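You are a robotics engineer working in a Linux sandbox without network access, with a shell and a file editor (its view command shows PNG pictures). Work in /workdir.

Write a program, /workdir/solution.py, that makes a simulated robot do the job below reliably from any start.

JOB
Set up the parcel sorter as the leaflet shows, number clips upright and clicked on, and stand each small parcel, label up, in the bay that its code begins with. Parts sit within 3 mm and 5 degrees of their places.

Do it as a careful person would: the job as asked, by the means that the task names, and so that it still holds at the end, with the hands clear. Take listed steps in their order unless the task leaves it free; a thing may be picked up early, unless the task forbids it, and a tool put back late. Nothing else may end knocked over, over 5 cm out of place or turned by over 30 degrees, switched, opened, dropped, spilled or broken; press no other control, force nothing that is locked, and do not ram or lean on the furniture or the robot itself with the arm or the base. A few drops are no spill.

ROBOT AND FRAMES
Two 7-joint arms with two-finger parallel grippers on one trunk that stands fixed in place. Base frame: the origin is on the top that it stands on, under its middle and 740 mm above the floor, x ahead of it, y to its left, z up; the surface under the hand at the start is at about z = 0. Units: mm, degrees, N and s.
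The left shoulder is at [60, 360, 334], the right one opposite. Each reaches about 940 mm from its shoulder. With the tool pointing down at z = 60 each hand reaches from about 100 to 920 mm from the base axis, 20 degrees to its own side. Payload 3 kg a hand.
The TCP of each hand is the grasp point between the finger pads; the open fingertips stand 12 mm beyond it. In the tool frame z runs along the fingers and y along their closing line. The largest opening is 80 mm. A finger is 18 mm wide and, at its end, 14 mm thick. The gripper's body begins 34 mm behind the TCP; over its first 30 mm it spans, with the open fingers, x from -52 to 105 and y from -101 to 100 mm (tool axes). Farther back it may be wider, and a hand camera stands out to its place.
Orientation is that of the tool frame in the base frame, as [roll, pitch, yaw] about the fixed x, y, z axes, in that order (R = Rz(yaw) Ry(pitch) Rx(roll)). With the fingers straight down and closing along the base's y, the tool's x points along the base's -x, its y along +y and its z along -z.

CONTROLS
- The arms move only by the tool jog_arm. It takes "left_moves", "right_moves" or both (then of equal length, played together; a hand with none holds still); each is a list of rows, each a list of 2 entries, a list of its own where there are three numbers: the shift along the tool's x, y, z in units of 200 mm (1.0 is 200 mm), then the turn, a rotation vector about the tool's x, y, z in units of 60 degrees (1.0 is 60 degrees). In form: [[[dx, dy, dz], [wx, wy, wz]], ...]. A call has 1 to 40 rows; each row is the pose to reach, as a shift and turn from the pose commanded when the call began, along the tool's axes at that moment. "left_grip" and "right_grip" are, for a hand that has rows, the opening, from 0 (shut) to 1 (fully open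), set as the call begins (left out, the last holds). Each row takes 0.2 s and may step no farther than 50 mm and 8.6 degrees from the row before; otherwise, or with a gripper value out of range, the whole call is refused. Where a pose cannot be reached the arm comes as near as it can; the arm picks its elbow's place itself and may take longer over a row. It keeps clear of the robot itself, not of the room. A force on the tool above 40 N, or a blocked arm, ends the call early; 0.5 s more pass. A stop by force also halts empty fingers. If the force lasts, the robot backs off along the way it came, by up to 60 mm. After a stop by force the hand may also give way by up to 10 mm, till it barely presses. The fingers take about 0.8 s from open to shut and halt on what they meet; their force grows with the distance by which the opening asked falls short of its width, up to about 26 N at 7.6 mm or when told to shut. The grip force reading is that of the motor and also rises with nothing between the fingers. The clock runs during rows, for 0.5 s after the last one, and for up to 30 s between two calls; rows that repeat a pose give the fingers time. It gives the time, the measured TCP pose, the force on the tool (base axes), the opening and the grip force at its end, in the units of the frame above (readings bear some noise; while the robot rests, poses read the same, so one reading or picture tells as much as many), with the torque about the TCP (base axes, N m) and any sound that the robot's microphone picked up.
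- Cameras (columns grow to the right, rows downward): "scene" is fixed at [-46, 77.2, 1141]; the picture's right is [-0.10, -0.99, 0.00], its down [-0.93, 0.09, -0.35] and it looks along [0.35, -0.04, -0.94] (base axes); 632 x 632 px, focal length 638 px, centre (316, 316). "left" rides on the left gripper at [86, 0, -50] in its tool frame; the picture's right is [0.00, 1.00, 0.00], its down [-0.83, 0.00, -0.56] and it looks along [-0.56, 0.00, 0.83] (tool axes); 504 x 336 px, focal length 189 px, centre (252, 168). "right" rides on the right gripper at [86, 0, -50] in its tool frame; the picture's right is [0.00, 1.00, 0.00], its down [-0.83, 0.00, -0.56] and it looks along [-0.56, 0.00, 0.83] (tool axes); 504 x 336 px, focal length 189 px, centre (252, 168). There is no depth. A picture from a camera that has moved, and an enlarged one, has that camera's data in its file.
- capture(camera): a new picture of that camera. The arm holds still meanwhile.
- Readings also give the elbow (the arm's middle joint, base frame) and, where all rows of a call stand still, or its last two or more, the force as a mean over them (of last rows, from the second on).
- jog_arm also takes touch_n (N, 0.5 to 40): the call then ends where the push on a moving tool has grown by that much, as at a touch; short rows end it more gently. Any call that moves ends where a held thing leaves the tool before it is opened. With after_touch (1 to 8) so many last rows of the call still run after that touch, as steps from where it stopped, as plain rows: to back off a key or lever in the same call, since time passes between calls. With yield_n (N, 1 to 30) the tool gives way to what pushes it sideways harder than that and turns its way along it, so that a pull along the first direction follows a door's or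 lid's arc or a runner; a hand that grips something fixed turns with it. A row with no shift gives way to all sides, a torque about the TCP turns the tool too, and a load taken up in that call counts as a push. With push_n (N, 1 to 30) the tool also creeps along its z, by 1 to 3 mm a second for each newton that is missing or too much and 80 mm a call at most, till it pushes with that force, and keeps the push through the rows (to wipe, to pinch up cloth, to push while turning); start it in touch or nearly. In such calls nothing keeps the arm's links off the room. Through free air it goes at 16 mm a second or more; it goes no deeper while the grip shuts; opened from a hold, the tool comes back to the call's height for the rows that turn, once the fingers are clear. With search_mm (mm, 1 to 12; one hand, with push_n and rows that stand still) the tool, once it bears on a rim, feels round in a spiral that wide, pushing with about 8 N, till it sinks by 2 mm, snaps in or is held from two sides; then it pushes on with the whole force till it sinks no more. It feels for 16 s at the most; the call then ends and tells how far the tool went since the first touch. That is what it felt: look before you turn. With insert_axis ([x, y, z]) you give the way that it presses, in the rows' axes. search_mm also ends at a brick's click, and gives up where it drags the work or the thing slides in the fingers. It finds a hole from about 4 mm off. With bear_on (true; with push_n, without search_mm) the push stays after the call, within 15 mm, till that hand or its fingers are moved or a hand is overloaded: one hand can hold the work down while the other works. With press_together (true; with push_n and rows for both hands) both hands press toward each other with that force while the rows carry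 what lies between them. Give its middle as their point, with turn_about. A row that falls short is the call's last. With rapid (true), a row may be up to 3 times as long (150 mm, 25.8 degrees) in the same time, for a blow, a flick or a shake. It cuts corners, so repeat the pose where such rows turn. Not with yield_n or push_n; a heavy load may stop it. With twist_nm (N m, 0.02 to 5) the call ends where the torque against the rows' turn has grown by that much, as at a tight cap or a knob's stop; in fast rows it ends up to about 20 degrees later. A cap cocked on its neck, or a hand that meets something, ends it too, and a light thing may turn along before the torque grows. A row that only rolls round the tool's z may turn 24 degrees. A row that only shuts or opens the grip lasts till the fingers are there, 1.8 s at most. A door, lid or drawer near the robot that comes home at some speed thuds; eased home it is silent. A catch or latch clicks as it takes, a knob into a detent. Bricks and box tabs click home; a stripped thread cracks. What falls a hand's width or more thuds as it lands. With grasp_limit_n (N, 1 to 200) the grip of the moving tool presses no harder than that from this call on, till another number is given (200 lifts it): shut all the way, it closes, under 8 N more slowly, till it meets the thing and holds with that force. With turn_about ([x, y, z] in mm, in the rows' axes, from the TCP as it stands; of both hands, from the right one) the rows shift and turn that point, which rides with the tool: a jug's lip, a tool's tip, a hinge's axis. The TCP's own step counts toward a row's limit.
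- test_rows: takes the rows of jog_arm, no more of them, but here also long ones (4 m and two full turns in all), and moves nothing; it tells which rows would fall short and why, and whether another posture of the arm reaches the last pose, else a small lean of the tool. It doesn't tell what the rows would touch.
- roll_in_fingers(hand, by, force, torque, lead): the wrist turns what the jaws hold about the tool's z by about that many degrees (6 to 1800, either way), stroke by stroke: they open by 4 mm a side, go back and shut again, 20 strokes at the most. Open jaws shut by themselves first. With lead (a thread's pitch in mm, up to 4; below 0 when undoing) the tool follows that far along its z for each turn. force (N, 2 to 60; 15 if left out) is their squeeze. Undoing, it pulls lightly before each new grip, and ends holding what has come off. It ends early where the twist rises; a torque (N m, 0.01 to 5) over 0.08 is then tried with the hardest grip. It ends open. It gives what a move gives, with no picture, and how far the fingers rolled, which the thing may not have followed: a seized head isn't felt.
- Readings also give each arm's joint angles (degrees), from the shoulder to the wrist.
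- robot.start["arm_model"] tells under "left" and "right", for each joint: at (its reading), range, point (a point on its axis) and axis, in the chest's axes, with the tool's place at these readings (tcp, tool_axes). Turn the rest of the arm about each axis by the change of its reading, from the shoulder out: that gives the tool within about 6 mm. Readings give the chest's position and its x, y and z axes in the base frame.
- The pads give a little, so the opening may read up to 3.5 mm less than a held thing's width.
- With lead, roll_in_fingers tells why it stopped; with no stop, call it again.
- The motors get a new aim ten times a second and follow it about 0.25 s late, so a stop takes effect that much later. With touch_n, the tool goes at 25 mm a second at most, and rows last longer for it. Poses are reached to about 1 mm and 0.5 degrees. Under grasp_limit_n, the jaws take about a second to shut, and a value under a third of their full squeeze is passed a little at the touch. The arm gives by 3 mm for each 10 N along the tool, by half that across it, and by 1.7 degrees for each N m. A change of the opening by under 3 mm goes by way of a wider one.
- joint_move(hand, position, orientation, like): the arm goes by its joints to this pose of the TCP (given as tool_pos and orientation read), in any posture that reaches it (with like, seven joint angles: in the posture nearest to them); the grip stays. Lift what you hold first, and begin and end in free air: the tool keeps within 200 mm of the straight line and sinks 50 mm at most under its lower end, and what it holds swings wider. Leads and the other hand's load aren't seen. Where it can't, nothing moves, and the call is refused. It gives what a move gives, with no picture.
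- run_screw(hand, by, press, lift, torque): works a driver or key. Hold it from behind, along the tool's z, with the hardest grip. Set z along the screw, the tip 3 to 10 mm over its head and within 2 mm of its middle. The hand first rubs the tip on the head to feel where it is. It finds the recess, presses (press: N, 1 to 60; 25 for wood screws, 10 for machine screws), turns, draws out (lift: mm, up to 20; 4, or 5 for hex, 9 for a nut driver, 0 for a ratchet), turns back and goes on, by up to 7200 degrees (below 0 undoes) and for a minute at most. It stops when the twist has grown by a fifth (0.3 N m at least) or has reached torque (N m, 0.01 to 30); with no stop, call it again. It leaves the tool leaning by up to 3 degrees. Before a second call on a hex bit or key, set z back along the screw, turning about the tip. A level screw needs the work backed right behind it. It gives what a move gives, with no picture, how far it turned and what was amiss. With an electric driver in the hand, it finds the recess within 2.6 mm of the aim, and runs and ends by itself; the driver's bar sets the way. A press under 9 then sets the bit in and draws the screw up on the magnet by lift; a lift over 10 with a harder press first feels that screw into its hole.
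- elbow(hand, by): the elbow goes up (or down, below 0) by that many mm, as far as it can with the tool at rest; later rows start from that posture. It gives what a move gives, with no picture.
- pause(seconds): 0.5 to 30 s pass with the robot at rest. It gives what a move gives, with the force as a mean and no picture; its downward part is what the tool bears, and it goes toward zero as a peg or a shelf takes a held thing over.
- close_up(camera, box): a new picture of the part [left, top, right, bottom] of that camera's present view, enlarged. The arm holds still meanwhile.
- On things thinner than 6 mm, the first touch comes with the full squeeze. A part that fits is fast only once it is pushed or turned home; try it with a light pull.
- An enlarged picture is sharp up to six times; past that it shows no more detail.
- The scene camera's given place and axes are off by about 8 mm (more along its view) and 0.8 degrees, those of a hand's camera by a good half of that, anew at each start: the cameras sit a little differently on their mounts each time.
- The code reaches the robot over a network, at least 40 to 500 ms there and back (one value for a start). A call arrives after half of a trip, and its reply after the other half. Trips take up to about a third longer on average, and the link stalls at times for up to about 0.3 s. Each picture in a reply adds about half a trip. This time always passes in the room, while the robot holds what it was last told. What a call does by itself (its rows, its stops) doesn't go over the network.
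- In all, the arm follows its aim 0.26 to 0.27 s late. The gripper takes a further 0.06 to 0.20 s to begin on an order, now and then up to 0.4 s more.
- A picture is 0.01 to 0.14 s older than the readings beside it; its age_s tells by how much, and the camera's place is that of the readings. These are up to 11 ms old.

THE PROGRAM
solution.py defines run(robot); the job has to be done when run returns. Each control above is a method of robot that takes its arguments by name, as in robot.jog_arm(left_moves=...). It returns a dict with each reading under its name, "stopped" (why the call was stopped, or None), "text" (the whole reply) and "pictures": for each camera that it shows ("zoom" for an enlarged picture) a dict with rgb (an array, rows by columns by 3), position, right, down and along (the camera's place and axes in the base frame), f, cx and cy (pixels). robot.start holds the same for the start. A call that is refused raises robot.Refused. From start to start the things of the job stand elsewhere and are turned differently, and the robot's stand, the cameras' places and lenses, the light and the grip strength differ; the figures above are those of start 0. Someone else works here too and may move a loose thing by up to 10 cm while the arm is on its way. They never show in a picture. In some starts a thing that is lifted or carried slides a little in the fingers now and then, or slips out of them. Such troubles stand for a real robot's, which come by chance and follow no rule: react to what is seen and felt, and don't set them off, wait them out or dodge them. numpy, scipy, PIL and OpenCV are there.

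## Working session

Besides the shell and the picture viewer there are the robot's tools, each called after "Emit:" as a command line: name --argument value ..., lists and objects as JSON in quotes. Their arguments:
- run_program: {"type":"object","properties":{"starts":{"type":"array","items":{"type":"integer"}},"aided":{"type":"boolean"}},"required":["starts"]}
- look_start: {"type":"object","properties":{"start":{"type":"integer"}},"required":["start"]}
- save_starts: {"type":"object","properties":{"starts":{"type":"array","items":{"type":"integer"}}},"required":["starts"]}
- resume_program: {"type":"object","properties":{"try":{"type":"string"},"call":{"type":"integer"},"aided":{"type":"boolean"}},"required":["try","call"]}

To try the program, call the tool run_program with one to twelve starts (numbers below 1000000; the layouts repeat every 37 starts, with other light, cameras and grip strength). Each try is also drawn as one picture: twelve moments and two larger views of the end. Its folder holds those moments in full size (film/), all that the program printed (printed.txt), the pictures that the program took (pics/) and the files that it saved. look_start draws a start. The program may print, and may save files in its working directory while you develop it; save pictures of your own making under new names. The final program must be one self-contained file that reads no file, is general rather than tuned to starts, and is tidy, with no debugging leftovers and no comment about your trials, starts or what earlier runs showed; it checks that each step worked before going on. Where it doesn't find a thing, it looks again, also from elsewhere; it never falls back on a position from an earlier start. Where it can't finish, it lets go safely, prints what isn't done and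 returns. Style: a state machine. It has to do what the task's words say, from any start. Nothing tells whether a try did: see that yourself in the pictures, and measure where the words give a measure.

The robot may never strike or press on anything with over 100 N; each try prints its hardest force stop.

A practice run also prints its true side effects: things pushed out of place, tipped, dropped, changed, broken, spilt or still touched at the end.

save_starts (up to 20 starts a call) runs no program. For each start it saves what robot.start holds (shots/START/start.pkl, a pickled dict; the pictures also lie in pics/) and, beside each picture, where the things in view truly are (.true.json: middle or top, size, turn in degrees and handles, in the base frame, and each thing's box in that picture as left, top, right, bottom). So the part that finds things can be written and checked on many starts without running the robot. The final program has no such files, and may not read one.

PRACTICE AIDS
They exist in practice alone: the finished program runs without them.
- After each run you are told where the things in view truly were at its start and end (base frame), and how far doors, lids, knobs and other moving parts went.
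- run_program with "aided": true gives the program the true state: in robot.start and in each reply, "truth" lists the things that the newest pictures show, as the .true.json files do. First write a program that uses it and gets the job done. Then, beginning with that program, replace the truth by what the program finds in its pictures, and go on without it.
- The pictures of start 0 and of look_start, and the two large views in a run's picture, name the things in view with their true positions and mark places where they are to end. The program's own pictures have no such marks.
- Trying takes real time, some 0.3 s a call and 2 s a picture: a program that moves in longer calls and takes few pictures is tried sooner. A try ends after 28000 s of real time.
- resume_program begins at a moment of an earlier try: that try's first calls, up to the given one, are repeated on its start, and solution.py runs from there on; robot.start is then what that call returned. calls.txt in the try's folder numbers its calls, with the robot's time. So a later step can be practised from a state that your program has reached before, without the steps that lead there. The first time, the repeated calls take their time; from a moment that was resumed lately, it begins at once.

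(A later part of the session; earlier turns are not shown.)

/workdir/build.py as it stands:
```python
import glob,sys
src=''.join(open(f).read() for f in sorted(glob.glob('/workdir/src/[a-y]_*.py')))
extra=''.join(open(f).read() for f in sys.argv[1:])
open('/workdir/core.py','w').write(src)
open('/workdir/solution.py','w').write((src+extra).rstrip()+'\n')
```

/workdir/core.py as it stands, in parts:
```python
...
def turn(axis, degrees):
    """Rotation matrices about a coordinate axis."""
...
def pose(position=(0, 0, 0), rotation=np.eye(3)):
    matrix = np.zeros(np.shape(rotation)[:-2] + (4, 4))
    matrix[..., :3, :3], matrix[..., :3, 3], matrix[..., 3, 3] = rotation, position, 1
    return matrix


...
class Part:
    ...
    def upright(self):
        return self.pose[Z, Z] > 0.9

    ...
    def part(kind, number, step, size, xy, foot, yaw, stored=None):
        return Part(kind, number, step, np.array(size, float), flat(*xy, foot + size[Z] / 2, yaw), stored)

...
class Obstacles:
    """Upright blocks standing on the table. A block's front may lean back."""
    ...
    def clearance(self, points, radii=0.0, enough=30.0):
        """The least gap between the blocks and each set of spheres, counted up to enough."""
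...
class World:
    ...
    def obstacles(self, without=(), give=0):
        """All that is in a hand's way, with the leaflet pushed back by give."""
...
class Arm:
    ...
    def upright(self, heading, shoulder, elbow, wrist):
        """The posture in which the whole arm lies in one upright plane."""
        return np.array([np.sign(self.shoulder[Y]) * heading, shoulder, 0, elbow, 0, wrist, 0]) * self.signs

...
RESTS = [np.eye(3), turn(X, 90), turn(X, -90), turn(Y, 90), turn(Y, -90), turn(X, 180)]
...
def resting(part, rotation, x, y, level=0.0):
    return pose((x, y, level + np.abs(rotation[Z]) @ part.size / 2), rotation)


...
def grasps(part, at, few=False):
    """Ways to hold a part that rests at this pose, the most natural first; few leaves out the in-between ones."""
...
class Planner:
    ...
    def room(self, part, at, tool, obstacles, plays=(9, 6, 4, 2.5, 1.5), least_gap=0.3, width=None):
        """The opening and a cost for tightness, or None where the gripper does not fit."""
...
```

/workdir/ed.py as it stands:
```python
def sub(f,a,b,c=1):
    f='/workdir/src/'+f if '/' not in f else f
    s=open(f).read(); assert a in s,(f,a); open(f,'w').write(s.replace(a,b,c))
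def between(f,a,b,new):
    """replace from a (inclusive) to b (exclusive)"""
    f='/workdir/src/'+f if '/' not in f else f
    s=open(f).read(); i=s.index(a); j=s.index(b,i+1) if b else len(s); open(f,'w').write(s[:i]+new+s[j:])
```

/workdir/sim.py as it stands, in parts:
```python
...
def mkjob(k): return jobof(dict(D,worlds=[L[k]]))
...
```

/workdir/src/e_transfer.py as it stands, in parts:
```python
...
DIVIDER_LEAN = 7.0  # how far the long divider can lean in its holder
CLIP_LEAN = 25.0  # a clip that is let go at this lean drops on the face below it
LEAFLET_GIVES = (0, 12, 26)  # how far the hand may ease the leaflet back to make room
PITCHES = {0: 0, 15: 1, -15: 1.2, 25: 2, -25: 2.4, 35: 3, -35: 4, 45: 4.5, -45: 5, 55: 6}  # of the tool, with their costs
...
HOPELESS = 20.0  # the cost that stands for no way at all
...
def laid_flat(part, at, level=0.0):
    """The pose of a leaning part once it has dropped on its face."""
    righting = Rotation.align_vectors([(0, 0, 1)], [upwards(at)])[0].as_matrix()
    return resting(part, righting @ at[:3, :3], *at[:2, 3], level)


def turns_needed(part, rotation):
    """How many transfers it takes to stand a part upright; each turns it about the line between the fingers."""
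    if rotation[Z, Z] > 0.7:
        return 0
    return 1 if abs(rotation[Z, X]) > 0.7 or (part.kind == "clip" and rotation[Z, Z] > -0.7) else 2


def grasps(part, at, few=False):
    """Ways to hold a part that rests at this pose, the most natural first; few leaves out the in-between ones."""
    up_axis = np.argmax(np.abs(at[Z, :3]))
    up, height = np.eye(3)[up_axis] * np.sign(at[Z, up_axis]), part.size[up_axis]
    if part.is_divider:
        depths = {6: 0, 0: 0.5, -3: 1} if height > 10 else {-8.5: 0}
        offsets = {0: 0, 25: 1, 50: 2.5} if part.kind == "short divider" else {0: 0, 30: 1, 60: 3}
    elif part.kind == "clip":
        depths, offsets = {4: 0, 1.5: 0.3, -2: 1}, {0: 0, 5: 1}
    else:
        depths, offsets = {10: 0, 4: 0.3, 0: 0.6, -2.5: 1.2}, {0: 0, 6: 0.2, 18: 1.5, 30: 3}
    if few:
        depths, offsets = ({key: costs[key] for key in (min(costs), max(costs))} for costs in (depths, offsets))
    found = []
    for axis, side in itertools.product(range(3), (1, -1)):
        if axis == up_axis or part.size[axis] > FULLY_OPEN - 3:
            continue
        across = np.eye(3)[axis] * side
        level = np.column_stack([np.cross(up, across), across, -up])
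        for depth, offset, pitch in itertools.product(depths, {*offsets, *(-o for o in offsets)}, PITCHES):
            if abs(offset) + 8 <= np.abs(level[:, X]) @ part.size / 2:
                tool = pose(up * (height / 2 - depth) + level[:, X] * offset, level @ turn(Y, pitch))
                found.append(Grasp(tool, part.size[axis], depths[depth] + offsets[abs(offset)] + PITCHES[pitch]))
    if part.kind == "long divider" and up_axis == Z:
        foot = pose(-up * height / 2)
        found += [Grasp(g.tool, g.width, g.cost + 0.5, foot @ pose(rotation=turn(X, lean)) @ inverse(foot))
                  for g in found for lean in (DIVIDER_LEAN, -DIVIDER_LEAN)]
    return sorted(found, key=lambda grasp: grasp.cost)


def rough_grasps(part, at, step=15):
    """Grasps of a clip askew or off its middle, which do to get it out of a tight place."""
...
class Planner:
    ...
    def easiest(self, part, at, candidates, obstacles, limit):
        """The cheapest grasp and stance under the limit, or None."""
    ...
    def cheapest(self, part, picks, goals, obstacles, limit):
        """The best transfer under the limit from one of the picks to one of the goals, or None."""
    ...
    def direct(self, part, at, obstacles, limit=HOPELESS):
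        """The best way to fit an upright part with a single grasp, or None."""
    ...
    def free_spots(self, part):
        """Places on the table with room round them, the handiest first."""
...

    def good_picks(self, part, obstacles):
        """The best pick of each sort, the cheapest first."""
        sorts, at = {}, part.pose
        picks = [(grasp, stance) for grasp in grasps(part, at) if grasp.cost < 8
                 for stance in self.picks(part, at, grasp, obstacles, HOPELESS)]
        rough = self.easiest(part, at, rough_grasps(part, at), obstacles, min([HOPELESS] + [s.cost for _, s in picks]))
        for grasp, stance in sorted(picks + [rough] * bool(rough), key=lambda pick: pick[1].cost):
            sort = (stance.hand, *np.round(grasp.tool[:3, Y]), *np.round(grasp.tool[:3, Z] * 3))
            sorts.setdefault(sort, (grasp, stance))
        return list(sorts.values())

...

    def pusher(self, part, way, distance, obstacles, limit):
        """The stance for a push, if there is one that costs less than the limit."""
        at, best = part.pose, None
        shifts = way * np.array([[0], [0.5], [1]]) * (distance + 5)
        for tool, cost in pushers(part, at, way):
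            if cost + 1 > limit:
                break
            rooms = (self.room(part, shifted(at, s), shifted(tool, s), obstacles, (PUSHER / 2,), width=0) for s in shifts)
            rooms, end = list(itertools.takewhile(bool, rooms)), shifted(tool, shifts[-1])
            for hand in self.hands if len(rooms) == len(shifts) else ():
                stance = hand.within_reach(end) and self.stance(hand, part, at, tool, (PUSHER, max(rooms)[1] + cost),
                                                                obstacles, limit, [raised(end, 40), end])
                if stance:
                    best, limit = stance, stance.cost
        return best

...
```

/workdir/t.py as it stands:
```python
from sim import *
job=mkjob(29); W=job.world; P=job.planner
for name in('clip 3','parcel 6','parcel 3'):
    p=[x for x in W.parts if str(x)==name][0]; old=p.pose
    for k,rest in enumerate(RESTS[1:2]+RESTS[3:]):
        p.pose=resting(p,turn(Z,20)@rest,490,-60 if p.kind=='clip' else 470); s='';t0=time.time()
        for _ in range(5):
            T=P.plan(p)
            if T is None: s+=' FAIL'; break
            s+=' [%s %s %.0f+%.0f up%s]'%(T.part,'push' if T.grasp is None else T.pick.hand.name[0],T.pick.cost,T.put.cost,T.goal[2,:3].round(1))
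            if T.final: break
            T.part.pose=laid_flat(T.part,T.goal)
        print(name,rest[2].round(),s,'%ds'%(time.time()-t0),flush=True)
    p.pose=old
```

```bash
cd /workdir && cat src/c_arm.py src/e_planner.py && cat sim.py
```

```text
# ---------------------------------------------------------------------------- the arms

DOWN = np.diag([-1.0, 1.0, -1.0])
FULLY_OPEN = 80.0
# Where an idle arm can wait: its heading outwards from straight ahead, and the bend of shoulder, elbow and wrist.
PARKS = ((60, -45, 135, 90), (100, -45, 135, 90), (15, -45, 135, 90), (0, -45, 135, 15))

# The gripper without its fingers, in the tool's frame: as points, and coarsely as spheres.
PALM = np.vstack([box_surface((-23, -102, -52), (23, 102, -34), 8), box_surface((-30, -102, -100), (30, 102, -52), 20),
                  box_surface((-52, -17, -76), (-26, 17, -34), 10), box_surface((72, -15, -76), (105, 15, -40), 8),
                  box_surface((25, -8, -90), (72, 8, -60), 16)])
HAND_SPHERES = [(0, -53, -105, 55), (10, 0, -135, 53), (-5, 80, -108, 32), (3, -79, -48, 38), (0, -25, -62, 40),
                (0, 25, -62, 40), (0, 92, -43, 30), (95, 0, -66, 30), (-39, 0, -42, 31), (0, -41, -6, 34), (0, 41, -6, 32)]
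# Spheres round each link in its own frame, from the foot out. The robot does not let them overlap.
LINK_SPHERES = [np.array(spheres, float) for spheres in (
    [(-70, 0, 50, 85), (0, 0, 34, 79), (13, 0, 108, 79), (-10, 0, 194, 56), (-9, 0, 255, 59)],
    [(-12, -80, 13, 61), (0, 0, 0, 61), (-12, 79, 14, 62)],
    [(14, 0, 106, 81), (-4, 0, 208, 51)],
    [(0, -58, 0, 59), (0, 58, 0, 59), (-75, 0, 85, 64)],
    [(0, 0, -215, 60), (0, -50, -120, 52), (0, 50, -120, 52), (-6, -84, 9, 57), (-3, 86, 11, 55)],
    [(0, 0, 0, 56), (-86, 0, -44, 56), (-92, 0, -7, 55)],
    HAND_SPHERES)]


@lru_cache(200)
def finger_points(opening):
    x, across, z, side = np.meshgrid((-9, -3, 3, 9), (0, 0.5, 1), (12, 7, 2, -2, -6, -10, -14, -18, -26, -34), (-1, 1))
    thickness = np.interp(z, (-18, -2), (25, 14))
    return np.stack([x, side * (opening / 2 + across * thickness), z], -1).reshape(-1, 3)


def sphere_gap(a, b):
    """The least gap between two sets of spheres (x, y, z, radius)."""
    a, b = a[..., :, None, :], b[..., None, :, :]
    return (norm(a[..., :3] - b[..., :3], axis=-1) - a[..., 3] - b[..., 3]).min((-1, -2))


class Arm:
    """Kinematics and shape of one arm."""
    UPPER, OFFSET, FORE, SIDE, TOOL = 316.0, 82.5, 384.0, 88.0, 207.0
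    TRUNK, LINKS, DISTAL = slice(0, 10), slice(10, 24), slice(16, None)  # of its spheres

    def __init__(self, model, chest):
        self.shoulder = np.add(model["point"][0], chest)
        self.signs = np.array([np.sign(model["axis"][0][Z]), 1] * 4)[:7]
        self.limits = np.array(model["range"], float)

    def frames(self, joints):
        q = np.moveaxis(np.asarray(joints, float) * self.signs, -1, 0)
        shoulder = pose(self.shoulder, turn(Z, q[0]))
        upper = shoulder @ pose(rotation=turn(Y, q[1]) @ turn(Z, q[2]))
        elbow = upper @ pose((self.OFFSET, 0, self.UPPER), turn(Y, q[3]))
        fore = elbow @ pose((-self.OFFSET, 0, self.FORE), turn(Z, q[4]))
        wrist = fore @ pose(rotation=turn(Y, q[5]))
        return shoulder, upper, elbow, fore, wrist, wrist @ pose((-self.SIDE, 0, self.TOOL), turn(Z, q[6]))

    def tool(self, joints):
        return self.frames(joints)[-1]

    def spheres(self, joints):
        frames = self.frames(joints)
        frames = [pose(self.shoulder * (1, 1, 0)) + 0 * frames[0], *frames]
        centres = np.concatenate([apply(frame, spheres[:, :3]) for frame, spheres in zip(frames, LINK_SPHERES)], -2)
        radii = np.vstack(LINK_SPHERES)[:, 3:]
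        return np.concatenate([centres, np.broadcast_to(radii, centres.shape[:-1] + (1,))], -1)

    def solutions(self, tool, last):
        """The elbow-up postures for a tool pose at these angles of the last joint."""
        wrist = tool[:3, :3] @ turn(Z, -last * self.signs[6])
        x, y, z = ((tool[:3, 3] - self.shoulder) @ wrist - (-self.SIDE, 0, self.TOOL)).T
        upper, fore = np.hypot(self.UPPER, self.OFFSET), np.hypot(self.FORE, self.OFFSET)
        with np.errstate(invalid="ignore"):
            bend = np.arccos((x * x + y * y + z * z - upper ** 2 - fore ** 2) / (2 * upper * fore))
            bend += np.arctan2(self.OFFSET, self.UPPER) + np.arctan2(self.OFFSET, self.FORE)
            spread = np.arccos((self.OFFSET * np.sin(bend) + self.UPPER * np.cos(bend) + self.FORE) / np.hypot(x, z))
        q6 = np.arctan2(-x, z) + np.array([[-1], [1]]) * spread
        q5 = np.arctan2(y, -x * np.cos(q6) - z * np.sin(q6))
        side, index = np.nonzero(np.isfinite(q5))
        q4, q5, q6 = np.degrees([bend[index], q5[side, index], q6[side, index]])
        m = wrist[index] @ turn(Y, -q6) @ turn(Z, -q5) @ turn(Y, -q4)
        side = np.where(m[:, 2, 0] < 0, 1, -1)
        q1, q2, q3 = np.degrees([np.arctan2(side * m[:, 1, 2], side * m[:, 0, 2]),
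                                 side * np.arccos(np.clip(m[:, 2, 2], -1, 1)),
                                 np.arctan2(side * m[:, 2, 1], -side * m[:, 2, 0])])
        return np.stack([q1, q2, q3, q4, q5, q6, last[index] * self.signs[6]], -1) * self.signs

    def margin(self, joints):
        return np.minimum(joints - self.limits[:, 0], self.limits[:, 1] - joints).min(-1)

    def postures(self, tool):
        """Usable postures for a tool pose, and how strained each of them is."""
        return self.remembered_postures(tool.tobytes())

    @lru_cache(5000)
    def remembered_postures(self, key):
        tool = np.frombuffer(key).reshape(4, 4)
        joints = self.solutions(tool, np.arange(*self.limits[6], 2.0))
        joints = joints[self.margin(joints) > 3]
        q1, q2, q3 = (joints * self.signs)[:, :3].T
        out = turn(Z, q1) @ turn(Y, q2) @ turn(Z, q3) @ (self.OFFSET, 0, self.UPPER)
        reach = apply(tool, (0, 0, -self.TOOL)) - self.shoulder
        reach = reach - tool[:3, :3] @ turn(Z, -joints[:, 6] * self.signs[6]) @ (-self.SIDE, 0, 0)
        swing = np.abs(out[:, X] * reach[:, Y] - out[:, Y] * reach[:, X]) / norm(reach[:, :2], axis=1)
        roll = np.abs(joints[:, 4])
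        flip = np.interp(roll, (0, 100, 160), (0, 1.7, 6))
        # With shoulder and wrist both nearly straight, a rolled forearm leaves the arm close to a singularity.
        singular = np.interp(np.hypot(joints[:, 1], joints[:, 5]), (15, 40), (5, 0)) * np.interp(roll, (20, 60), (0, 1))
        strain = swing / 80 + flip + singular + np.maximum(0, 15 - self.margin(joints)) / 4
        usable = out[:, Z] > 60
        return joints[usable], strain[usable]

    @lru_cache(None)
    def parked_spheres(self, park):
        return self.spheres(self.upright(*park))

    def upright(self, heading, shoulder, elbow, wrist):
        """The posture in which the whole arm lies in one upright plane."""
        return np.array([np.sign(self.shoulder[Y]) * heading, shoulder, 0, elbow, 0, wrist, 0]) * self.signs

    def legs(self, start, end):
        """Postures along the straight way between two, so close that the tool goes nearly straight too."""
        path = self.tool(np.linspace(start, end, 9))[:, :3, 3]
        chord = np.linspace(path[0], path[-1], 9)
        if norm(path - chord, axis=1).max() < 120 and path[:, Z].min() > chord[:, Z].min() - 25:
            return [end]
        return self.legs(start, (start + end) / 2) + self.legs((start + end) / 2, end)


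# ---------------------------------------------------------------------------- postures and routes

LEAST_GAP = 7.0  # between the spheres of links where an arm stands


@dataclass(eq=False)
class Viewpoint:
    hand: object
    heading: float
    slope: float
    joints: np.ndarray
    park: tuple
    strain: float


def link_gap(links, obstacles):
    """The least gap that an arm's spheres keep from the bench and the things on it."""
    return np.minimum(obstacles.clearance(links[..., :3], links[..., 3]), (links[..., Z] - links[..., 3]).min(-1))


def winding_way(start, end, limits, clear):
    """A way found by growing branches at random from both ends until two can be joined, or None."""
    random = np.random.default_rng(0)
    trees = [[start]], [[end]]  # each branch lists the postures from its root on

    def nearest(tree, joints):
        return tree[norm(np.array([branch[-1] for branch in tree]) - joints, axis=1).argmin()]

    for attempt in range(3000):
        side = attempt % 2
        aim = np.clip(start + (end - start) * random.random() + random.normal(0, 35, len(start)), *limits.T)
        branch = nearest(trees[side], aim)
        tip = branch[-1] + (aim - branch[-1]) * min(1, random.uniform(5, 40) / norm(aim - branch[-1]))
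        if clear(branch[-1], tip):
            trees[side].append(branch + [tip])
            other = nearest(trees[1 - side], tip)
            if clear(tip, other[-1]):
                way = (branch + [tip] + other[::-1])[::1 - 2 * side]
                for k, stop in enumerate(way[:-2]):
                    del way[k + 1:next((m for m in range(len(way) - 1, k + 1, -1) if clear(way[k], way[m])), 0)]
                return way
    return None


class Navigator:
    """Finds postures and routes that keep the arms clear of the bench and of the robot itself."""

    def __init__(self, world, hands):
        self.world, self.hands = world, hands
        self.columns = Obstacles().add_columns(hands)
        self.feet = np.vstack([LINK_SPHERES[0] + (*hand.arm.shoulder[:2], 0, 0) for hand in hands])

    def other(self, hand):
        return next(h for h in self.hands if h is not hand)

    def parking(self, hand, spheres):
        """The park in which the other arm is best out of the way of these spheres, and the gap."""
        idle, options = self.other(hand), []
        for park in sorted(PARKS, key=lambda park: park != idle.parked):
            options.append((park, sphere_gap(idle.arm.parked_spheres(park), spheres).min()))
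            if options[-1][1] > 28:
                break
        return max(options, key=lambda option: option[1])

    def posture(self, hand, tools, obstacles, limit=np.inf):
        """Joints for the first tool pose from which the others can be reached, parking, and a strain under the limit."""
        arm, options = hand.arm, []
        balls = LINK_SPHERES[-1]
        gripper = np.c_[apply(np.array(tools), balls[:, :3]).reshape(-1, 3), np.tile(balls[:, 3], len(tools))]
        if sphere_gap(gripper, self.feet) < LEAST_GAP:
            return None
        for tool in reversed(tools):
            options.insert(0, arm.postures(tool))
            if sum(strain.min(initial=np.inf) for _, strain in options) >= limit * len(tools):
                return None
        chains, strain = [options[0][0][::2]], options[0][1][::2]
        for others, other_strain in options[1:]:
            steps = np.abs(chains[-1][:, None, [4, 6]] - others[:, [4, 6]]).sum(-1)
            effort = other_strain + np.maximum(0, steps - 20) / 25
            chains.append(others[effort.argmin(1)])
            strain = strain + effort.min(1)
        chains, strain, best = np.stack(chains, 1), strain / len(tools), None
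        for batch in np.split(np.argsort(strain), (1, 10)):
            batch = batch[strain[batch] < limit]
            if not len(batch):
                break
            spheres = arm.spheres(chains[batch])
            own_gap = sphere_gap(spheres[..., arm.TRUNK, :], spheres[..., arm.DISTAL, :]).min(1)
            room_gap = link_gap(spheres[..., arm.LINKS, :], obstacles).min(1)
            costs = strain[batch] + np.maximum(0, 25 - own_gap) / 8 + np.maximum(0, 18 - room_gap) / 4
            usable = np.flatnonzero((own_gap > LEAST_GAP) & (room_gap > LEAST_GAP))
            for index in usable[np.argsort(costs[usable])][::3]:
                if costs[index] < limit:
                    park, gap = self.parking(hand, spheres[index])
                    cost = costs[index] + max(0, 25 - gap) / 8
                    if gap > LEAST_GAP and cost < limit:
                        best, limit = (chains[batch[index], 0], park, cost), cost - 0.5
        return best

    def gaps(self, hand, joints, obstacles):
        """The least gap that an arm and its load keep in each of these postures."""
        arm, idle, load = hand.arm, self.other(hand), hand.load
        spheres = arm.spheres(joints)
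        points = apply(arm.tool(joints), np.vstack([PALM[::3], finger_points(hand.width)[::2], load]))
        own = np.minimum(sphere_gap(spheres[:, arm.TRUNK], spheres[:, arm.DISTAL]),
                         sphere_gap(spheres, idle.arm.spheres(idle.joints)))
        # In a fast move the gripper strays from its way, so its gaps count for less.
        return np.min([0.55 * obstacles.clearance(points), 0.55 * points[..., Z].min(-1), own + 4,
                       link_gap(spheres[:, arm.LINKS], obstacles) + 4,
                       self.columns.clearance(points[:, -len(load) - 1:])], 0)

    def routes(self, hand, end, obstacles):
        """Clear ways to a posture, each as the postures to pass; the lowest and shortest come first."""
        arm, start = hand.arm, hand.joints
        ends = np.array([start, end])
        end_gaps = self.gaps(hand, ends, obstacles)

        def lifted(joints, height):
            tool = arm.tool(joints)
            if height <= tool[Z, 3] + 5:
                return joints
            options, strain = arm.postures(raised(tool, height - tool[Z, 3]))
            return options[np.argmin(norm(options - joints, axis=1) / 30 + strain)] if len(options) else joints

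        def drawn_in(joints):
            neutral = arm.upright(0, -20, 130, 70)
            neutral[[0, 6]] = joints[0] + joints[2], np.clip(joints[6] + joints[4], *arm.limits[6] + (5, -5))
            return neutral

        def clear(a, b):
            """A way has to keep a good gap, but for the stretches near an end that is itself tighter."""
            count = int(max(np.abs(b - a).max() / 5, norm(arm.tool(b) - arm.tool(a)) / 18)) + 3
            joints = np.linspace(a, b, count)
            slack = np.maximum(0, np.abs(joints[:, None] - ends).max(-1) - 12) / 3
            return (self.gaps(hand, joints, obstacles) > np.minimum(14, (end_gaps - 1.5 + slack).min(1))).all()

        low, high = sorted(arm.tool(ends)[:, Z, 3])
        ways = [[]] + [[lifted(start, z), lifted(end, z)] for z in (high, low + 45, low + 90, low + 150, 330, 420)]
        ways += [[lifted(start, z), drawn_in(start), drawn_in(end), lifted(end, z)] for z in (0, low + 70, low + 150, 330)]
        for way in dict.fromkeys(tuple(dict.fromkeys(map(tuple, [start, *way, end]))) for way in ways):
            stops = np.array(way)
            if all(map(clear, stops, stops[1:])):
                yield stops[1:]
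        way = end_gaps.min() > -10 and winding_way(start, end, arm.limits + (6, -6), clear)
        if way:
            yield way[1:]

    def viewpoints(self, hand, target, distance, headings=range(0, 360, 30), slopes=(85, 70, 55, 40)):
        """Postures from which the hand's camera looks at a point."""
        obstacles = self.world.obstacles()
        for slope, heading in itertools.product(slopes, headings):
            camera = turn(Z, heading) @ DOWN @ turn(Y, slope - 90) @ turn(Z, 90) @ turn(X, -8)
            sight = turn(Z, heading) @ turn(Y, slope) @ (distance, 0, 0)
            tool = pose(target - sight, camera) @ inverse(hand.lens)
            if hand.within_reach(tool) and obstacles.clearance(apply(tool, np.vstack([PALM, finger_points(80)]))) > 20:
                found = self.posture(hand, [tool], obstacles)
                if found:
                    yield Viewpoint(hand, heading, slope, *found)


import os; os.environ['OMP_NUM_THREADS']=os.environ['OPENBLAS_NUM_THREADS']='1'
from data import *
import sys,time,multiprocessing as mp
L=pickle.load(open('layouts.pkl','rb')); D=load('016_start125'); D=dict(start=D['start'])
def mkjob(k): return jobof(dict(D,worlds=[L[k]]))
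def one(k):
    job=mkjob(k); W=job.world; P=job.planner; out=[]; t0=time.time(); n=0
    for p in W.parts: p.done=p.pose is None
    while n<40:
        todo=[p for p in W.parts if not p.done]
        if not todo: break
        todo=[p for p in todo if p.step==todo[0].step]; n+=1
        part=next((p for p in todo if not P.shut_in(p,todo)),None)
        part=part or todo[0]; shut=P.shut_in(part,[p for p in W.parts if not p.done]); T=shut and P.clear_away(shut[0])
        if T: out.append('shut')
        else: T=P.plan(part)
        nm=lambda p:'%s%d(%d,%d)'%(p.kind[0].upper(),p.number,*p.pose[:2,3])
        if T is None: out.append('FAIL '+nm(part)); part.done=True; part.pose=part.places(W.tray)[0]; continue
        if T.cost>9 or not T.final or T.give: out.append('%s%s %s%.0f+%.0f%s'%(nm(T.part),'' if T.final else ('push' if T.grasp is None else '' if T.grasp.exact else '~')+'>(%d,%d)'%tuple(T.goal[:2,3]),T.pick.hand.name[0],T.pick.cost,T.put.cost,' g%d'%T.give if T.give else ''))
        T.part.pose=T.goal; T.part.done=T.final
        if T.give: W.leaflet=W.leaflet@flat(T.give-8,0,0)
    return '%d [%ds] '%(k,time.time()-t0)+'; '.join(out)
if __name__=='__main__':
    with mp.Pool(2) as pool:
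        for r in pool.imap(one,[int(a) for a in sys.argv[1:]] or range(37)): print(r,flush=True)
```

```bash
cd /workdir && cat src/j_skills.py src/k_job.py
```

```text
# ---------------------------------------------------------------------------- handling parts

IN_GRIP = np.array([1, 0, 1, 0, 1, 0])  # the shifts and turns of a part that shut fingers leave free
# Sideways trials in the tool's frame when a part meets a rim on its way in.
FEELERS = ((0, 0), (1.5, 0), (-1.5, 0), (0, 1.2), (0, -1.2), (3, 0), (-3, 0))
SPRING = 16.0  # the fingers open by this much for a moment whenever they let go
SLOT_DEPTH, PEG_HEIGHT = WALL_TOP - FLOOR, PEG_TOP - WALL_TOP


class Skills:
    """Takes, pushes and fits parts, checking each step."""

    def __init__(self, eyes):
        self.eyes, self.mover, self.world = eyes, eyes.mover, eyes.world
        self.first_sight = None  # how the camera showed the held part before any slide

    def reach(self, transfer):
        """Checks that the part is still there and brings the fingers down to it."""
        part, stance, hand = transfer.part, transfer.pick, transfer.pick.hand
        hand.open()
        self.mover.go(stance)
        expected = part.pose
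        if not self.eyes.confirm(hand, part) or max(difference(part.pose, expected)) > 5:
            raise Setback(f"{part} is not where it was")
        tool = part.pose @ inverse(expected) @ stance.tool
        hand.jog(shifted(tool, stance.up * stance.lift), hold=3, opening=stance.opening)
        nudges = 3 if transfer.give else 0  # the leaflet slides back in jerks
        for height in (3, 0):
            while hand.jog(shifted(tool, stance.up * height), step=5, touch_n=12 if transfer.give else 5)["stopped"]:
                nudges -= 1
                if nudges < 0 or norm(hand.force) > 6:
                    raise Setback(f"the hand met something on its way to {part}")
        if not hand.arrived(tool):
            raise Setback(f"the {hand.name} arm does not reach {part}")
        return tool

    def push(self, transfer):
        stance, hand = transfer.pick, transfer.pick.hand
        way = transfer.put.tool[:3, 3] - stance.tool[:3, 3]
        hand.jog(shifted(self.reach(transfer), way), step=5, touch_n=8)
        hand.jog(shifted(hand.aim, -4 * way / norm(way)))
        hand.jog(raised(hand.aim, stance.lift), step=12)
        transfer.part.pose = transfer.goal

    def take(self, transfer):
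        part, grasp, hand = transfer.part, transfer.grasp, transfer.pick.hand
        tool = self.reach(transfer)
        hand.grip(0)
        if abs(hand.width + 1 - grasp.width) > (3 if grasp.exact else 10):
            raise Setback(f"the fingers did not shut on {part}")
        miss = untwist(inverse(hand.tool) @ tool)
        hand.part, hand.held, hand.held_width = part, twist(miss * IN_GRIP) @ inverse(grasp.tool), hand.width
        self.first_sight = self.eyes.held_pose(hand, hand.held)
        if difference(self.first_sight, hand.held)[0] > 3:
            hand.held = self.first_sight
        hand.jog(shifted(hand.aim, transfer.pick.up * transfer.pick.lift), step=12)

    def follow_slide(self, hand):
        """Looks whether the part has slid in the fingers, and allows for it."""
        sight = self.eyes.held_pose(hand, self.first_sight)
        slide = untwist(sight @ inverse(self.first_sight)) * IN_GRIP
        if np.abs(slide).max() > 2 and self.eyes.print_moved(hand, self.first_sight, sight):
            hand.held, self.first_sight = twist(slide) @ hand.held, sight

    def put(self, stance, goal, final):
        """Carries the held part to the goal and leaves it there."""
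        hand, part = stance.hand, stance.hand.part
        self.mover.go(stance)
        fit = self.stand if not final or part.kind == "parcel" else self.slot_in if part.is_divider else self.click_on
        feeler = 0
        for _ in range(len(FEELERS) + 2 if final else 3):
            self.follow_slide(hand)
            tool = goal @ inverse(hand.held) @ pose((*FEELERS[feeler % len(FEELERS)], 0))
            berth = self.berth(hand, tool) if final and part.kind == "parcel" else np.zeros(3)
            if berth.any():
                self.approach(hand, tool, 5)
            if fit(hand, shifted(tool, berth)):
                self.let_go(hand, 0 if berth.any() else stance.opening, stance.lift, -berth)
                part.pose = goal if final or goal is part.pose else laid_flat(part, goal)
                if hand.pops and final and part.kind == "clip":
                    self.press_home(hand, part)
                return
            feeler += not self.feel_end(hand)
            hand.jog(raised(hand.aim, 10))
        raise Setback(f"{part} does not go into its place")

    def berth(self, hand, tool):
        """The shift towards the tray's wall at which a parcel can be let go without a finger pushing its neighbour."""
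        tray, part = self.world.tray, hand.part
        gap = self.world.obstacles([part]).clearance(apply(tool, finger_points(hand.width + SPRING)))
        x = (inverse(tray) @ tool @ hand.held)[X, 3]
        return tray[:3, X] * np.sign(x) * np.clip(-gap, 0, max(0, WALL_FACE - abs(x) - part.size[Y] / 2 - 1))

    def approach(self, hand, tool, height):
        """Brings the held part to a height over its place, unless it touches something first."""
        level = max(hand.aim[Z, 3] - tool[Z, 3], height)
        hand.jog(raised(tool, level))
        if level > height + 1:
            hand.jog(raised(tool, height), step=5, touch_n=3)

    def sink(self, hand, bottom, push, tilt=np.inf):
        """Goes down in short steps, giving way sideways. Tells whether the part bore on something on the way."""
        while hand.aim[Z, 3] > bottom:
            sideways = hand.force * (1, 1, 0)
            if hand.jog(shifted(hand.aim, 0.15 * sideways * (norm(sideways) > 2.5) - (0, 0, 2.5)), hold=2)["stopped"]:
                raise Setback(f"the {hand.name} arm does not move smoothly here")
            if hand.force[Z] > push or abs(hand.moment @ hand.tool[:3, Y]) > tilt:
                return True
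        return False

    def stand(self, hand, tool):
        """Stands the held part on the table or the tray's floor, afresh if it comes down off its mark."""
        loose = hand.part.is_divider  # it has to be pressed level, and may have slid in the fingers unseen
        self.approach(hand, tool, 14 if loose else 5)
        for again in range(4):
            if again:
                hand.jog(raised(tool, 2))
            self.sink(hand, tool[Z, 3] - 12, 7 if loose else 2.5)
            miss = hand.tool[:3, 3] - tool[:3, 3]
            if miss[Z] > 3 or norm(miss[:2]) < 0.8 or loose:
                break
        return miss[Z] < (8.5 if loose else 3)

    def slot_in(self, hand, tool):
        """Lowers a divider into its slots, with a light touch where its ends enter them."""
        self.approach(hand, tool, SLOT_DEPTH + 6)
        if not self.sink(hand, tool[Z, 3] + SLOT_DEPTH - 7, 4, tilt=160):
            self.sink(hand, tool[Z, 3] - 12, 8)
        return hand.tool[Z, 3] < tool[Z, 3] + 9

    def feel_end(self, hand):
        """If one end of a short divider bears on a wall, that end is farther out than was thought."""
        force = hand.force
        bearing = hand.tool[:3, 3] + np.cross(force, hand.moment) / max(force @ force, 1)
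        along = apply(inverse(hand.tool @ hand.held), bearing)[X]
        caught = hand.part.kind == "short divider" and abs(along) > 30
        if caught:
            hand.held = hand.held @ pose((1.6 * np.sign(along), 0, 0))
        return caught

    def click_on(self, hand, tool):
        """Presses a clip on its peg, and tells whether it was heard to snap home."""
        self.approach(hand, tool, PEG_HEIGHT + 5)
        if self.sink(hand, tool[Z, 3] + PEG_HEIGHT - 2, 9) and hand.tool[Z, 3] > tool[Z, 3] + PEG_HEIGHT - 1.5:
            return False
        hand.pops.clear()
        heard, seat = "", raised(hand.aim, tool[Z, 3] - hand.aim[Z, 3])
        for height in (4.5, 1.5, -2.5):
            reply = hand.jog(raised(seat, height), step=1.5, touch_n=20)
            heard += str(reply.get("heard"))
            if reply["stopped"]:
                break
        return "snap" in heard

    def press_home(self, hand, clip):
        """Presses with the shut fingertips on a clip that came loose as it was let go."""
        hover, tips = hand.aim, finger_points(0) @ hand.aim[:3, :3].T
        tips = tips[tips[:, Z] < tips[:, Z].min() + 1.5].mean(0)
        touch = pose(apply(clip.pose, (0, 0, clip.size[Z] / 2)) - tips, hover[:3, :3])
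        hand.grip(0)
        hand.jog(raised(touch, max(8, hover[Z, 3] - touch[Z, 3])))
        hand.jog(raised(touch, 8), step=12)
        if "snap" in str(hand.jog(raised(touch, -6), step=1.5, touch_n=15).get("heard")):
            hand.pops.clear()
        hand.jog(raised(touch, 8), step=5)
        hand.jog(hover)

    def let_go(self, hand, opening, lift, slide=np.zeros(3)):
        """Opens the fingers, slides the part with one of them if need be, and draws the hand up."""
        kept = 8 * (hand.part.kind == "clip")  # a clip stays pressed down, or the fingers might lift it again
        hand.jog(raised(hand.aim, np.clip(hand.force[Z] - kept, 0, 15) * 0.25))
        hand.grip(max(opening, hand.width + 4), hold=2)
        hand.part = None
        if slide.any():
            play = slide / norm(slide) * (hand.width - hand.held_width) / 2
            hand.jog(shifted(hand.aim, slide + play), step=2)
            hand.jog(shifted(hand.aim, -play))
        hand.jog(raised(hand.aim, 4))
        hand.jog(raised(hand.aim, lift - 4), step=12)
        hand.open()

    def set_down(self, hand):
        """Leaves the held part on whatever lies below it."""
        part = hand.part
        hand.jog(raised(hand.aim, 14 - hand.aim[Z, 3]), step=12, touch_n=4)
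        part.forget(hand.tool)
        self.let_go(hand, hand.width + 10, 80)


# ---------------------------------------------------------------------------- the job

PATIENCE = 8  # setbacks with one part before it is given up


class Job:
    """The state machine. Each state is a method that returns the next state."""

    def __init__(self, robot):
        readings = dict(robot.start)
        self.hands = [Hand(robot, name, readings) for name in ("left", "right")]
        self.world = World()
        navigator = Navigator(self.world, self.hands)
        self.planner, self.mover = Planner(navigator), Mover(navigator)
        self.eyes = Eyes(self.mover)
        self.skills = Skills(self.eyes)
        self.part, self.transfer = None, None
        self.false_starts, self.inspections = 0, 0

    def run(self):
        state = self.raise_hands
        while state:
            try:
                state = state()
            except Setback as setback:
                print(f"Setback: {setback}.")
                state = self.after_slip if isinstance(setback, Slip) else self.after_setback(state)
        for part in self.world.parts:
            if not part.done:
                print(f"Not done: {part}.")

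    def after_setback(self, state):
        if state == self.finish:
            return None
        if self.part is None:
            self.false_starts += 1
            return self.raise_hands if self.false_starts < 3 else self.finish
        self.part.setbacks += 1
        if state in (self.take, self.push, self.put):
            stance = self.transfer.put if state == self.put else self.transfer.pick
            self.transfer.part.failures.append((stance.hand, stance.tool))
            return self.recover
        return {self.recover: self.give_way, self.give_way: self.look_again}.get(state, self.choose)

    def raise_hands(self):
        for hand in self.hands:
            hand.jog(raised(hand.aim, max(1, 380 - hand.aim[Z, 3])), step=45)
        return self.find_tray

    def find_tray(self):
        self.eyes.find_tray()
        return self.calibrate

    def calibrate(self):
        for hand in sorted(self.hands, key=lambda hand: hand.parked is not None):
            self.eyes.photograph_tray(hand)
        self.eyes.calibrate()
        return self.survey

    def survey(self):
        self.eyes.find_leaflet()
        self.eyes.survey()
        self.world.surveyed = True
        return self.choose

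    def choose(self):
        """Picks the next part of the leaflet's first unfinished step."""
        self.heed_pops()
        to_do = [part for part in self.world.parts if not part.done and part.setbacks < PATIENCE]
        if not to_do:
            return self.inspect
        self.part = next((part for part in to_do if part.pose is None), None)
        if self.part:
            return self.find_part
        step = sorted((part for part in to_do if part.step == to_do[0].step), key=lambda part: part.setbacks // 3)
        self.part = next((part for part in step if not self.planner.shut_in(part, step)), step[0])
        return self.plan

    def heed_pops(self):
        """A clip that was heard to come loose has to be put on again."""
        for hand, clip in itertools.product(self.hands, self.world.parts):
            if clip.kind == "clip" and clip.done and any(difference(clip.pose, at)[0] < 90 for at in hand.pops):
                print(f"Setback: {clip} may have come loose.")
                clip.done = False
        for hand in self.hands:
            hand.pops.clear()

    def find_part(self):
        self.eyes.find_again(self.part)
        if self.part.pose is None:
            self.part.setbacks += 3
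            raise Setback(f"{self.part} is not to be seen")
        return self.choose

    def plan(self):
        shut_in = self.planner.shut_in(self.part, [part for part in self.world.parts if not part.done])
        self.transfer = (shut_in and self.planner.clear_away(shut_in[0])) or self.planner.plan(self.part)
        self.part.transfers += 1
        if self.transfer is None or self.part.transfers > 3 * PATIENCE:
            self.part.setbacks += 2
            raise Setback(f"there is no way to move {self.part}")
        return self.take if self.transfer.grasp else self.push

    def push(self):
        self.skills.push(self.transfer)
        return self.check

    def take(self):
        self.skills.take(self.transfer)
        return self.put

    def put(self):
        self.skills.put(self.transfer.put, self.transfer.goal, self.transfer.final)
        return self.check

    def check(self):
        """Looks at the part that was just left, and at the leaflet if that was eased back."""
        transfer, part, hand = self.transfer, self.transfer.part, self.transfer.pick.hand
        hand.open()
        if not self.eyes.confirm(hand, part):
            self.eyes.measure([part])
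        part.done = transfer.final and part.fits(self.world.tray)
        if transfer.give:
            self.eyes.find_leaflet()
        if transfer.final and not part.done:
            raise Setback(f"{part} does not sit as it should")
        return self.choose

    def recover(self):
        """Takes a part that is still held back to where it came from, or draws the empty hand up."""
        transfer, part, hand = self.transfer, self.transfer.part, self.transfer.pick.hand
        if hand.part:
            self.skills.put(transfer.pick, part.pose, final=False)
            if part.is_divider:
                part.forget(part.pose)
        else:
            hand.grip(max(hand.width, transfer.pick.opening), hold=2)
            hand.jog(raised(hand.aim, max(1, transfer.pick.hover[Z, 3] - hand.aim[Z, 3])), step=12)
        return self.look_again

    def after_slip(self):
        hand = self.transfer.pick.hand
        hand.jog(raised(hand.aim, max(1, 130 - hand.aim[Z, 3])), step=12)
        return self.look_again

    def give_way(self):
        hand = self.transfer.pick.hand
        if hand.part:
            self.skills.set_down(hand)
        return self.look_again

    def look_again(self):
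        self.transfer.pick.hand.open()
        part = self.transfer.part
        self.eyes.recheck(part.last_place if part.pose is None else part.pose[:3, 3])
        return self.choose

    def inspect(self):
        """Measures all clips and parcels in the tray once more; any that is amiss is done again."""
        self.inspections += 1
        fitted = [part for part in self.world.parts if part.done and not part.is_divider]
        if self.inspections > 3:
            return self.finish
        self.eyes.measure(fitted)
        for part in fitted:
            part.done = part.fits(self.world.tray)
        return self.finish if all(part.done for part in fitted) else self.choose

    def finish(self):
        for hand in self.hands:
            self.mover.park(hand, PARKS[0])
        return None


def run(robot):
    Job(robot).run()
```

```bash
cd /workdir && cat > t3.py <<'E'
from sim import *
job=mkjob(29); W=job.world; P=job.planner
for q in W.parts:
    if q.kind=='clip': q.pose=None
for name,rest,xy in(('parcel 3',RESTS[3],(520,500)),('clip 3',RESTS[1],(480,400)),('clip 3',RESTS[3],(480,400))):
  p=[x for x in W.parts if str(x)==name][0]
  p.pose=resting(p,rest,*xy); O=W.obstacles([p])
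  print(name,rest[2].round(), 'clear',O.clearance(np.array([[*xy,10.]]),enough=200))
  seen={}
  for g in grasps(p,p.pose):
    tool=p.pose@g.tool
    if P.room(p,p.pose,tool,O) is None: continue
    for lean in (0,15,25,35):
      ok=False
      for a in (X,Y):
        for s in (1,-1):
          goal=resting(p,turn(a,s*lean),*xy); t=goal@g.tool
          if t[2,2]<-.5 and P.room(p,goal,t,O,(4,2.5,1.5),-1.5): ok=t
      if ok is not False:
        pit=lambda t:int(round(np.degrees(np.arcsin(-t[2,0]))))
        seen.setdefault((pit(tool),lean,pit(ok)),[]).append((round(g.cost,1),int(tool[2,3]),int(ok[2,3]))); break
  for k,v in seen.items(): print('  ',k,v[:4])
  p.pose=None
E
python t3.py
```

```text
parcel 3 [-1.  0.  0.] clear 127.0
   (0, 35, -55) [(0, 81, 68), (0.2, 81, 73), (0.2, 81, 64), (0.3, 87, 72)]
   (-15, 35, 40) [(1.2, 81, 73), (1.5, 87, 77), (1.8, 91, 79), (2.4, 93, 81)]
   (15, 25, -50) [(1.2, 81, 59), (1.4, 81, 64), (1.4, 81, 53), (1.5, 87, 61)]
   (0, 35, 55) [(1.5, 81, 83), (1.8, 87, 87), (2.7, 93, 90)]
   (-25, 35, 30) [(2, 81, 68), (2.2, 81, 64), (2.2, 81, 73), (2.3, 87, 72)]
   (25, 15, -50) [(2.4, 81, 47), (2.6, 81, 53), (2.6, 81, 41), (2.7, 87, 49)]
   (-35, 25, 30) [(3, 81, 59), (3.2, 81, 64), (3.3, 87, 61), (3.5, 87, 67)]
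   (-35, 35, 20) [(3.2, 81, 64), (3.5, 87, 67), (4.8, 87, 57), (5.1, 91, 59)]
   (-25, 25, 40) [(3.5, 81, 75), (3.8, 87, 78), (4.1, 91, 79), (4.7, 93, 80)]
   (35, 15, -40) [(4, 81, 47), (4.2, 81, 41), (4.3, 87, 49), (4.5, 87, 43)]
   (35, 0, -55) [(4.2, 81, 33), (4.5, 87, 33), (5.5, 81, 45), (5.8, 87, 45)]
   (-45, 25, 20) [(4.5, 81, 59), (4.7, 81, 53), (4.7, 81, 64), (4.8, 87, 61)]
   (45, 0, -45) [(5, 81, 27), (5.2, 81, 33), (5.2, 81, 21), (5.3, 87, 27)]
   (-55, 15, 20) [(6, 81, 47), (6.2, 81, 41), (6.2, 81, 53), (6.3, 87, 49)]
   (-45, 15, 30) [(6.0, 81, 64), (6.3, 87, 66), (6.6, 91, 67), (7.2, 93, 68)]
   (45, 15, -30) [(6.4, 93, 44), (6.8, 87, 31), (7.1, 91, 32), (7.7, 93, 33)]
clip 3 [0. 1. 0.] clear 99.14999999999998
   (15, 35, -40) [(1.5, 15, 17), (2.2, 19, 19)]
   (25, 35, -30) [(3.4, 19, 19)]
   (-35, 35, 20) [(4, 19, 19)]
   (-45, 25, 20) [(5.5, 19, 17)]
clip 3 [-1.  0.  0.] clear 99.14999999999998
   (15, 35, -40) [(1.2, 24, 21), (1.5, 26, 23), (2.2, 30, 25)]
   (25, 25, -40) [(2.4, 24, 19), (2.7, 26, 20), (3.4, 30, 21)]
   (-45, 35, 10) [(4.5, 24, 21), (4.8, 26, 23), (5.5, 30, 25)]
   (-55, 25, 10) [(7, 30, 21)]
```

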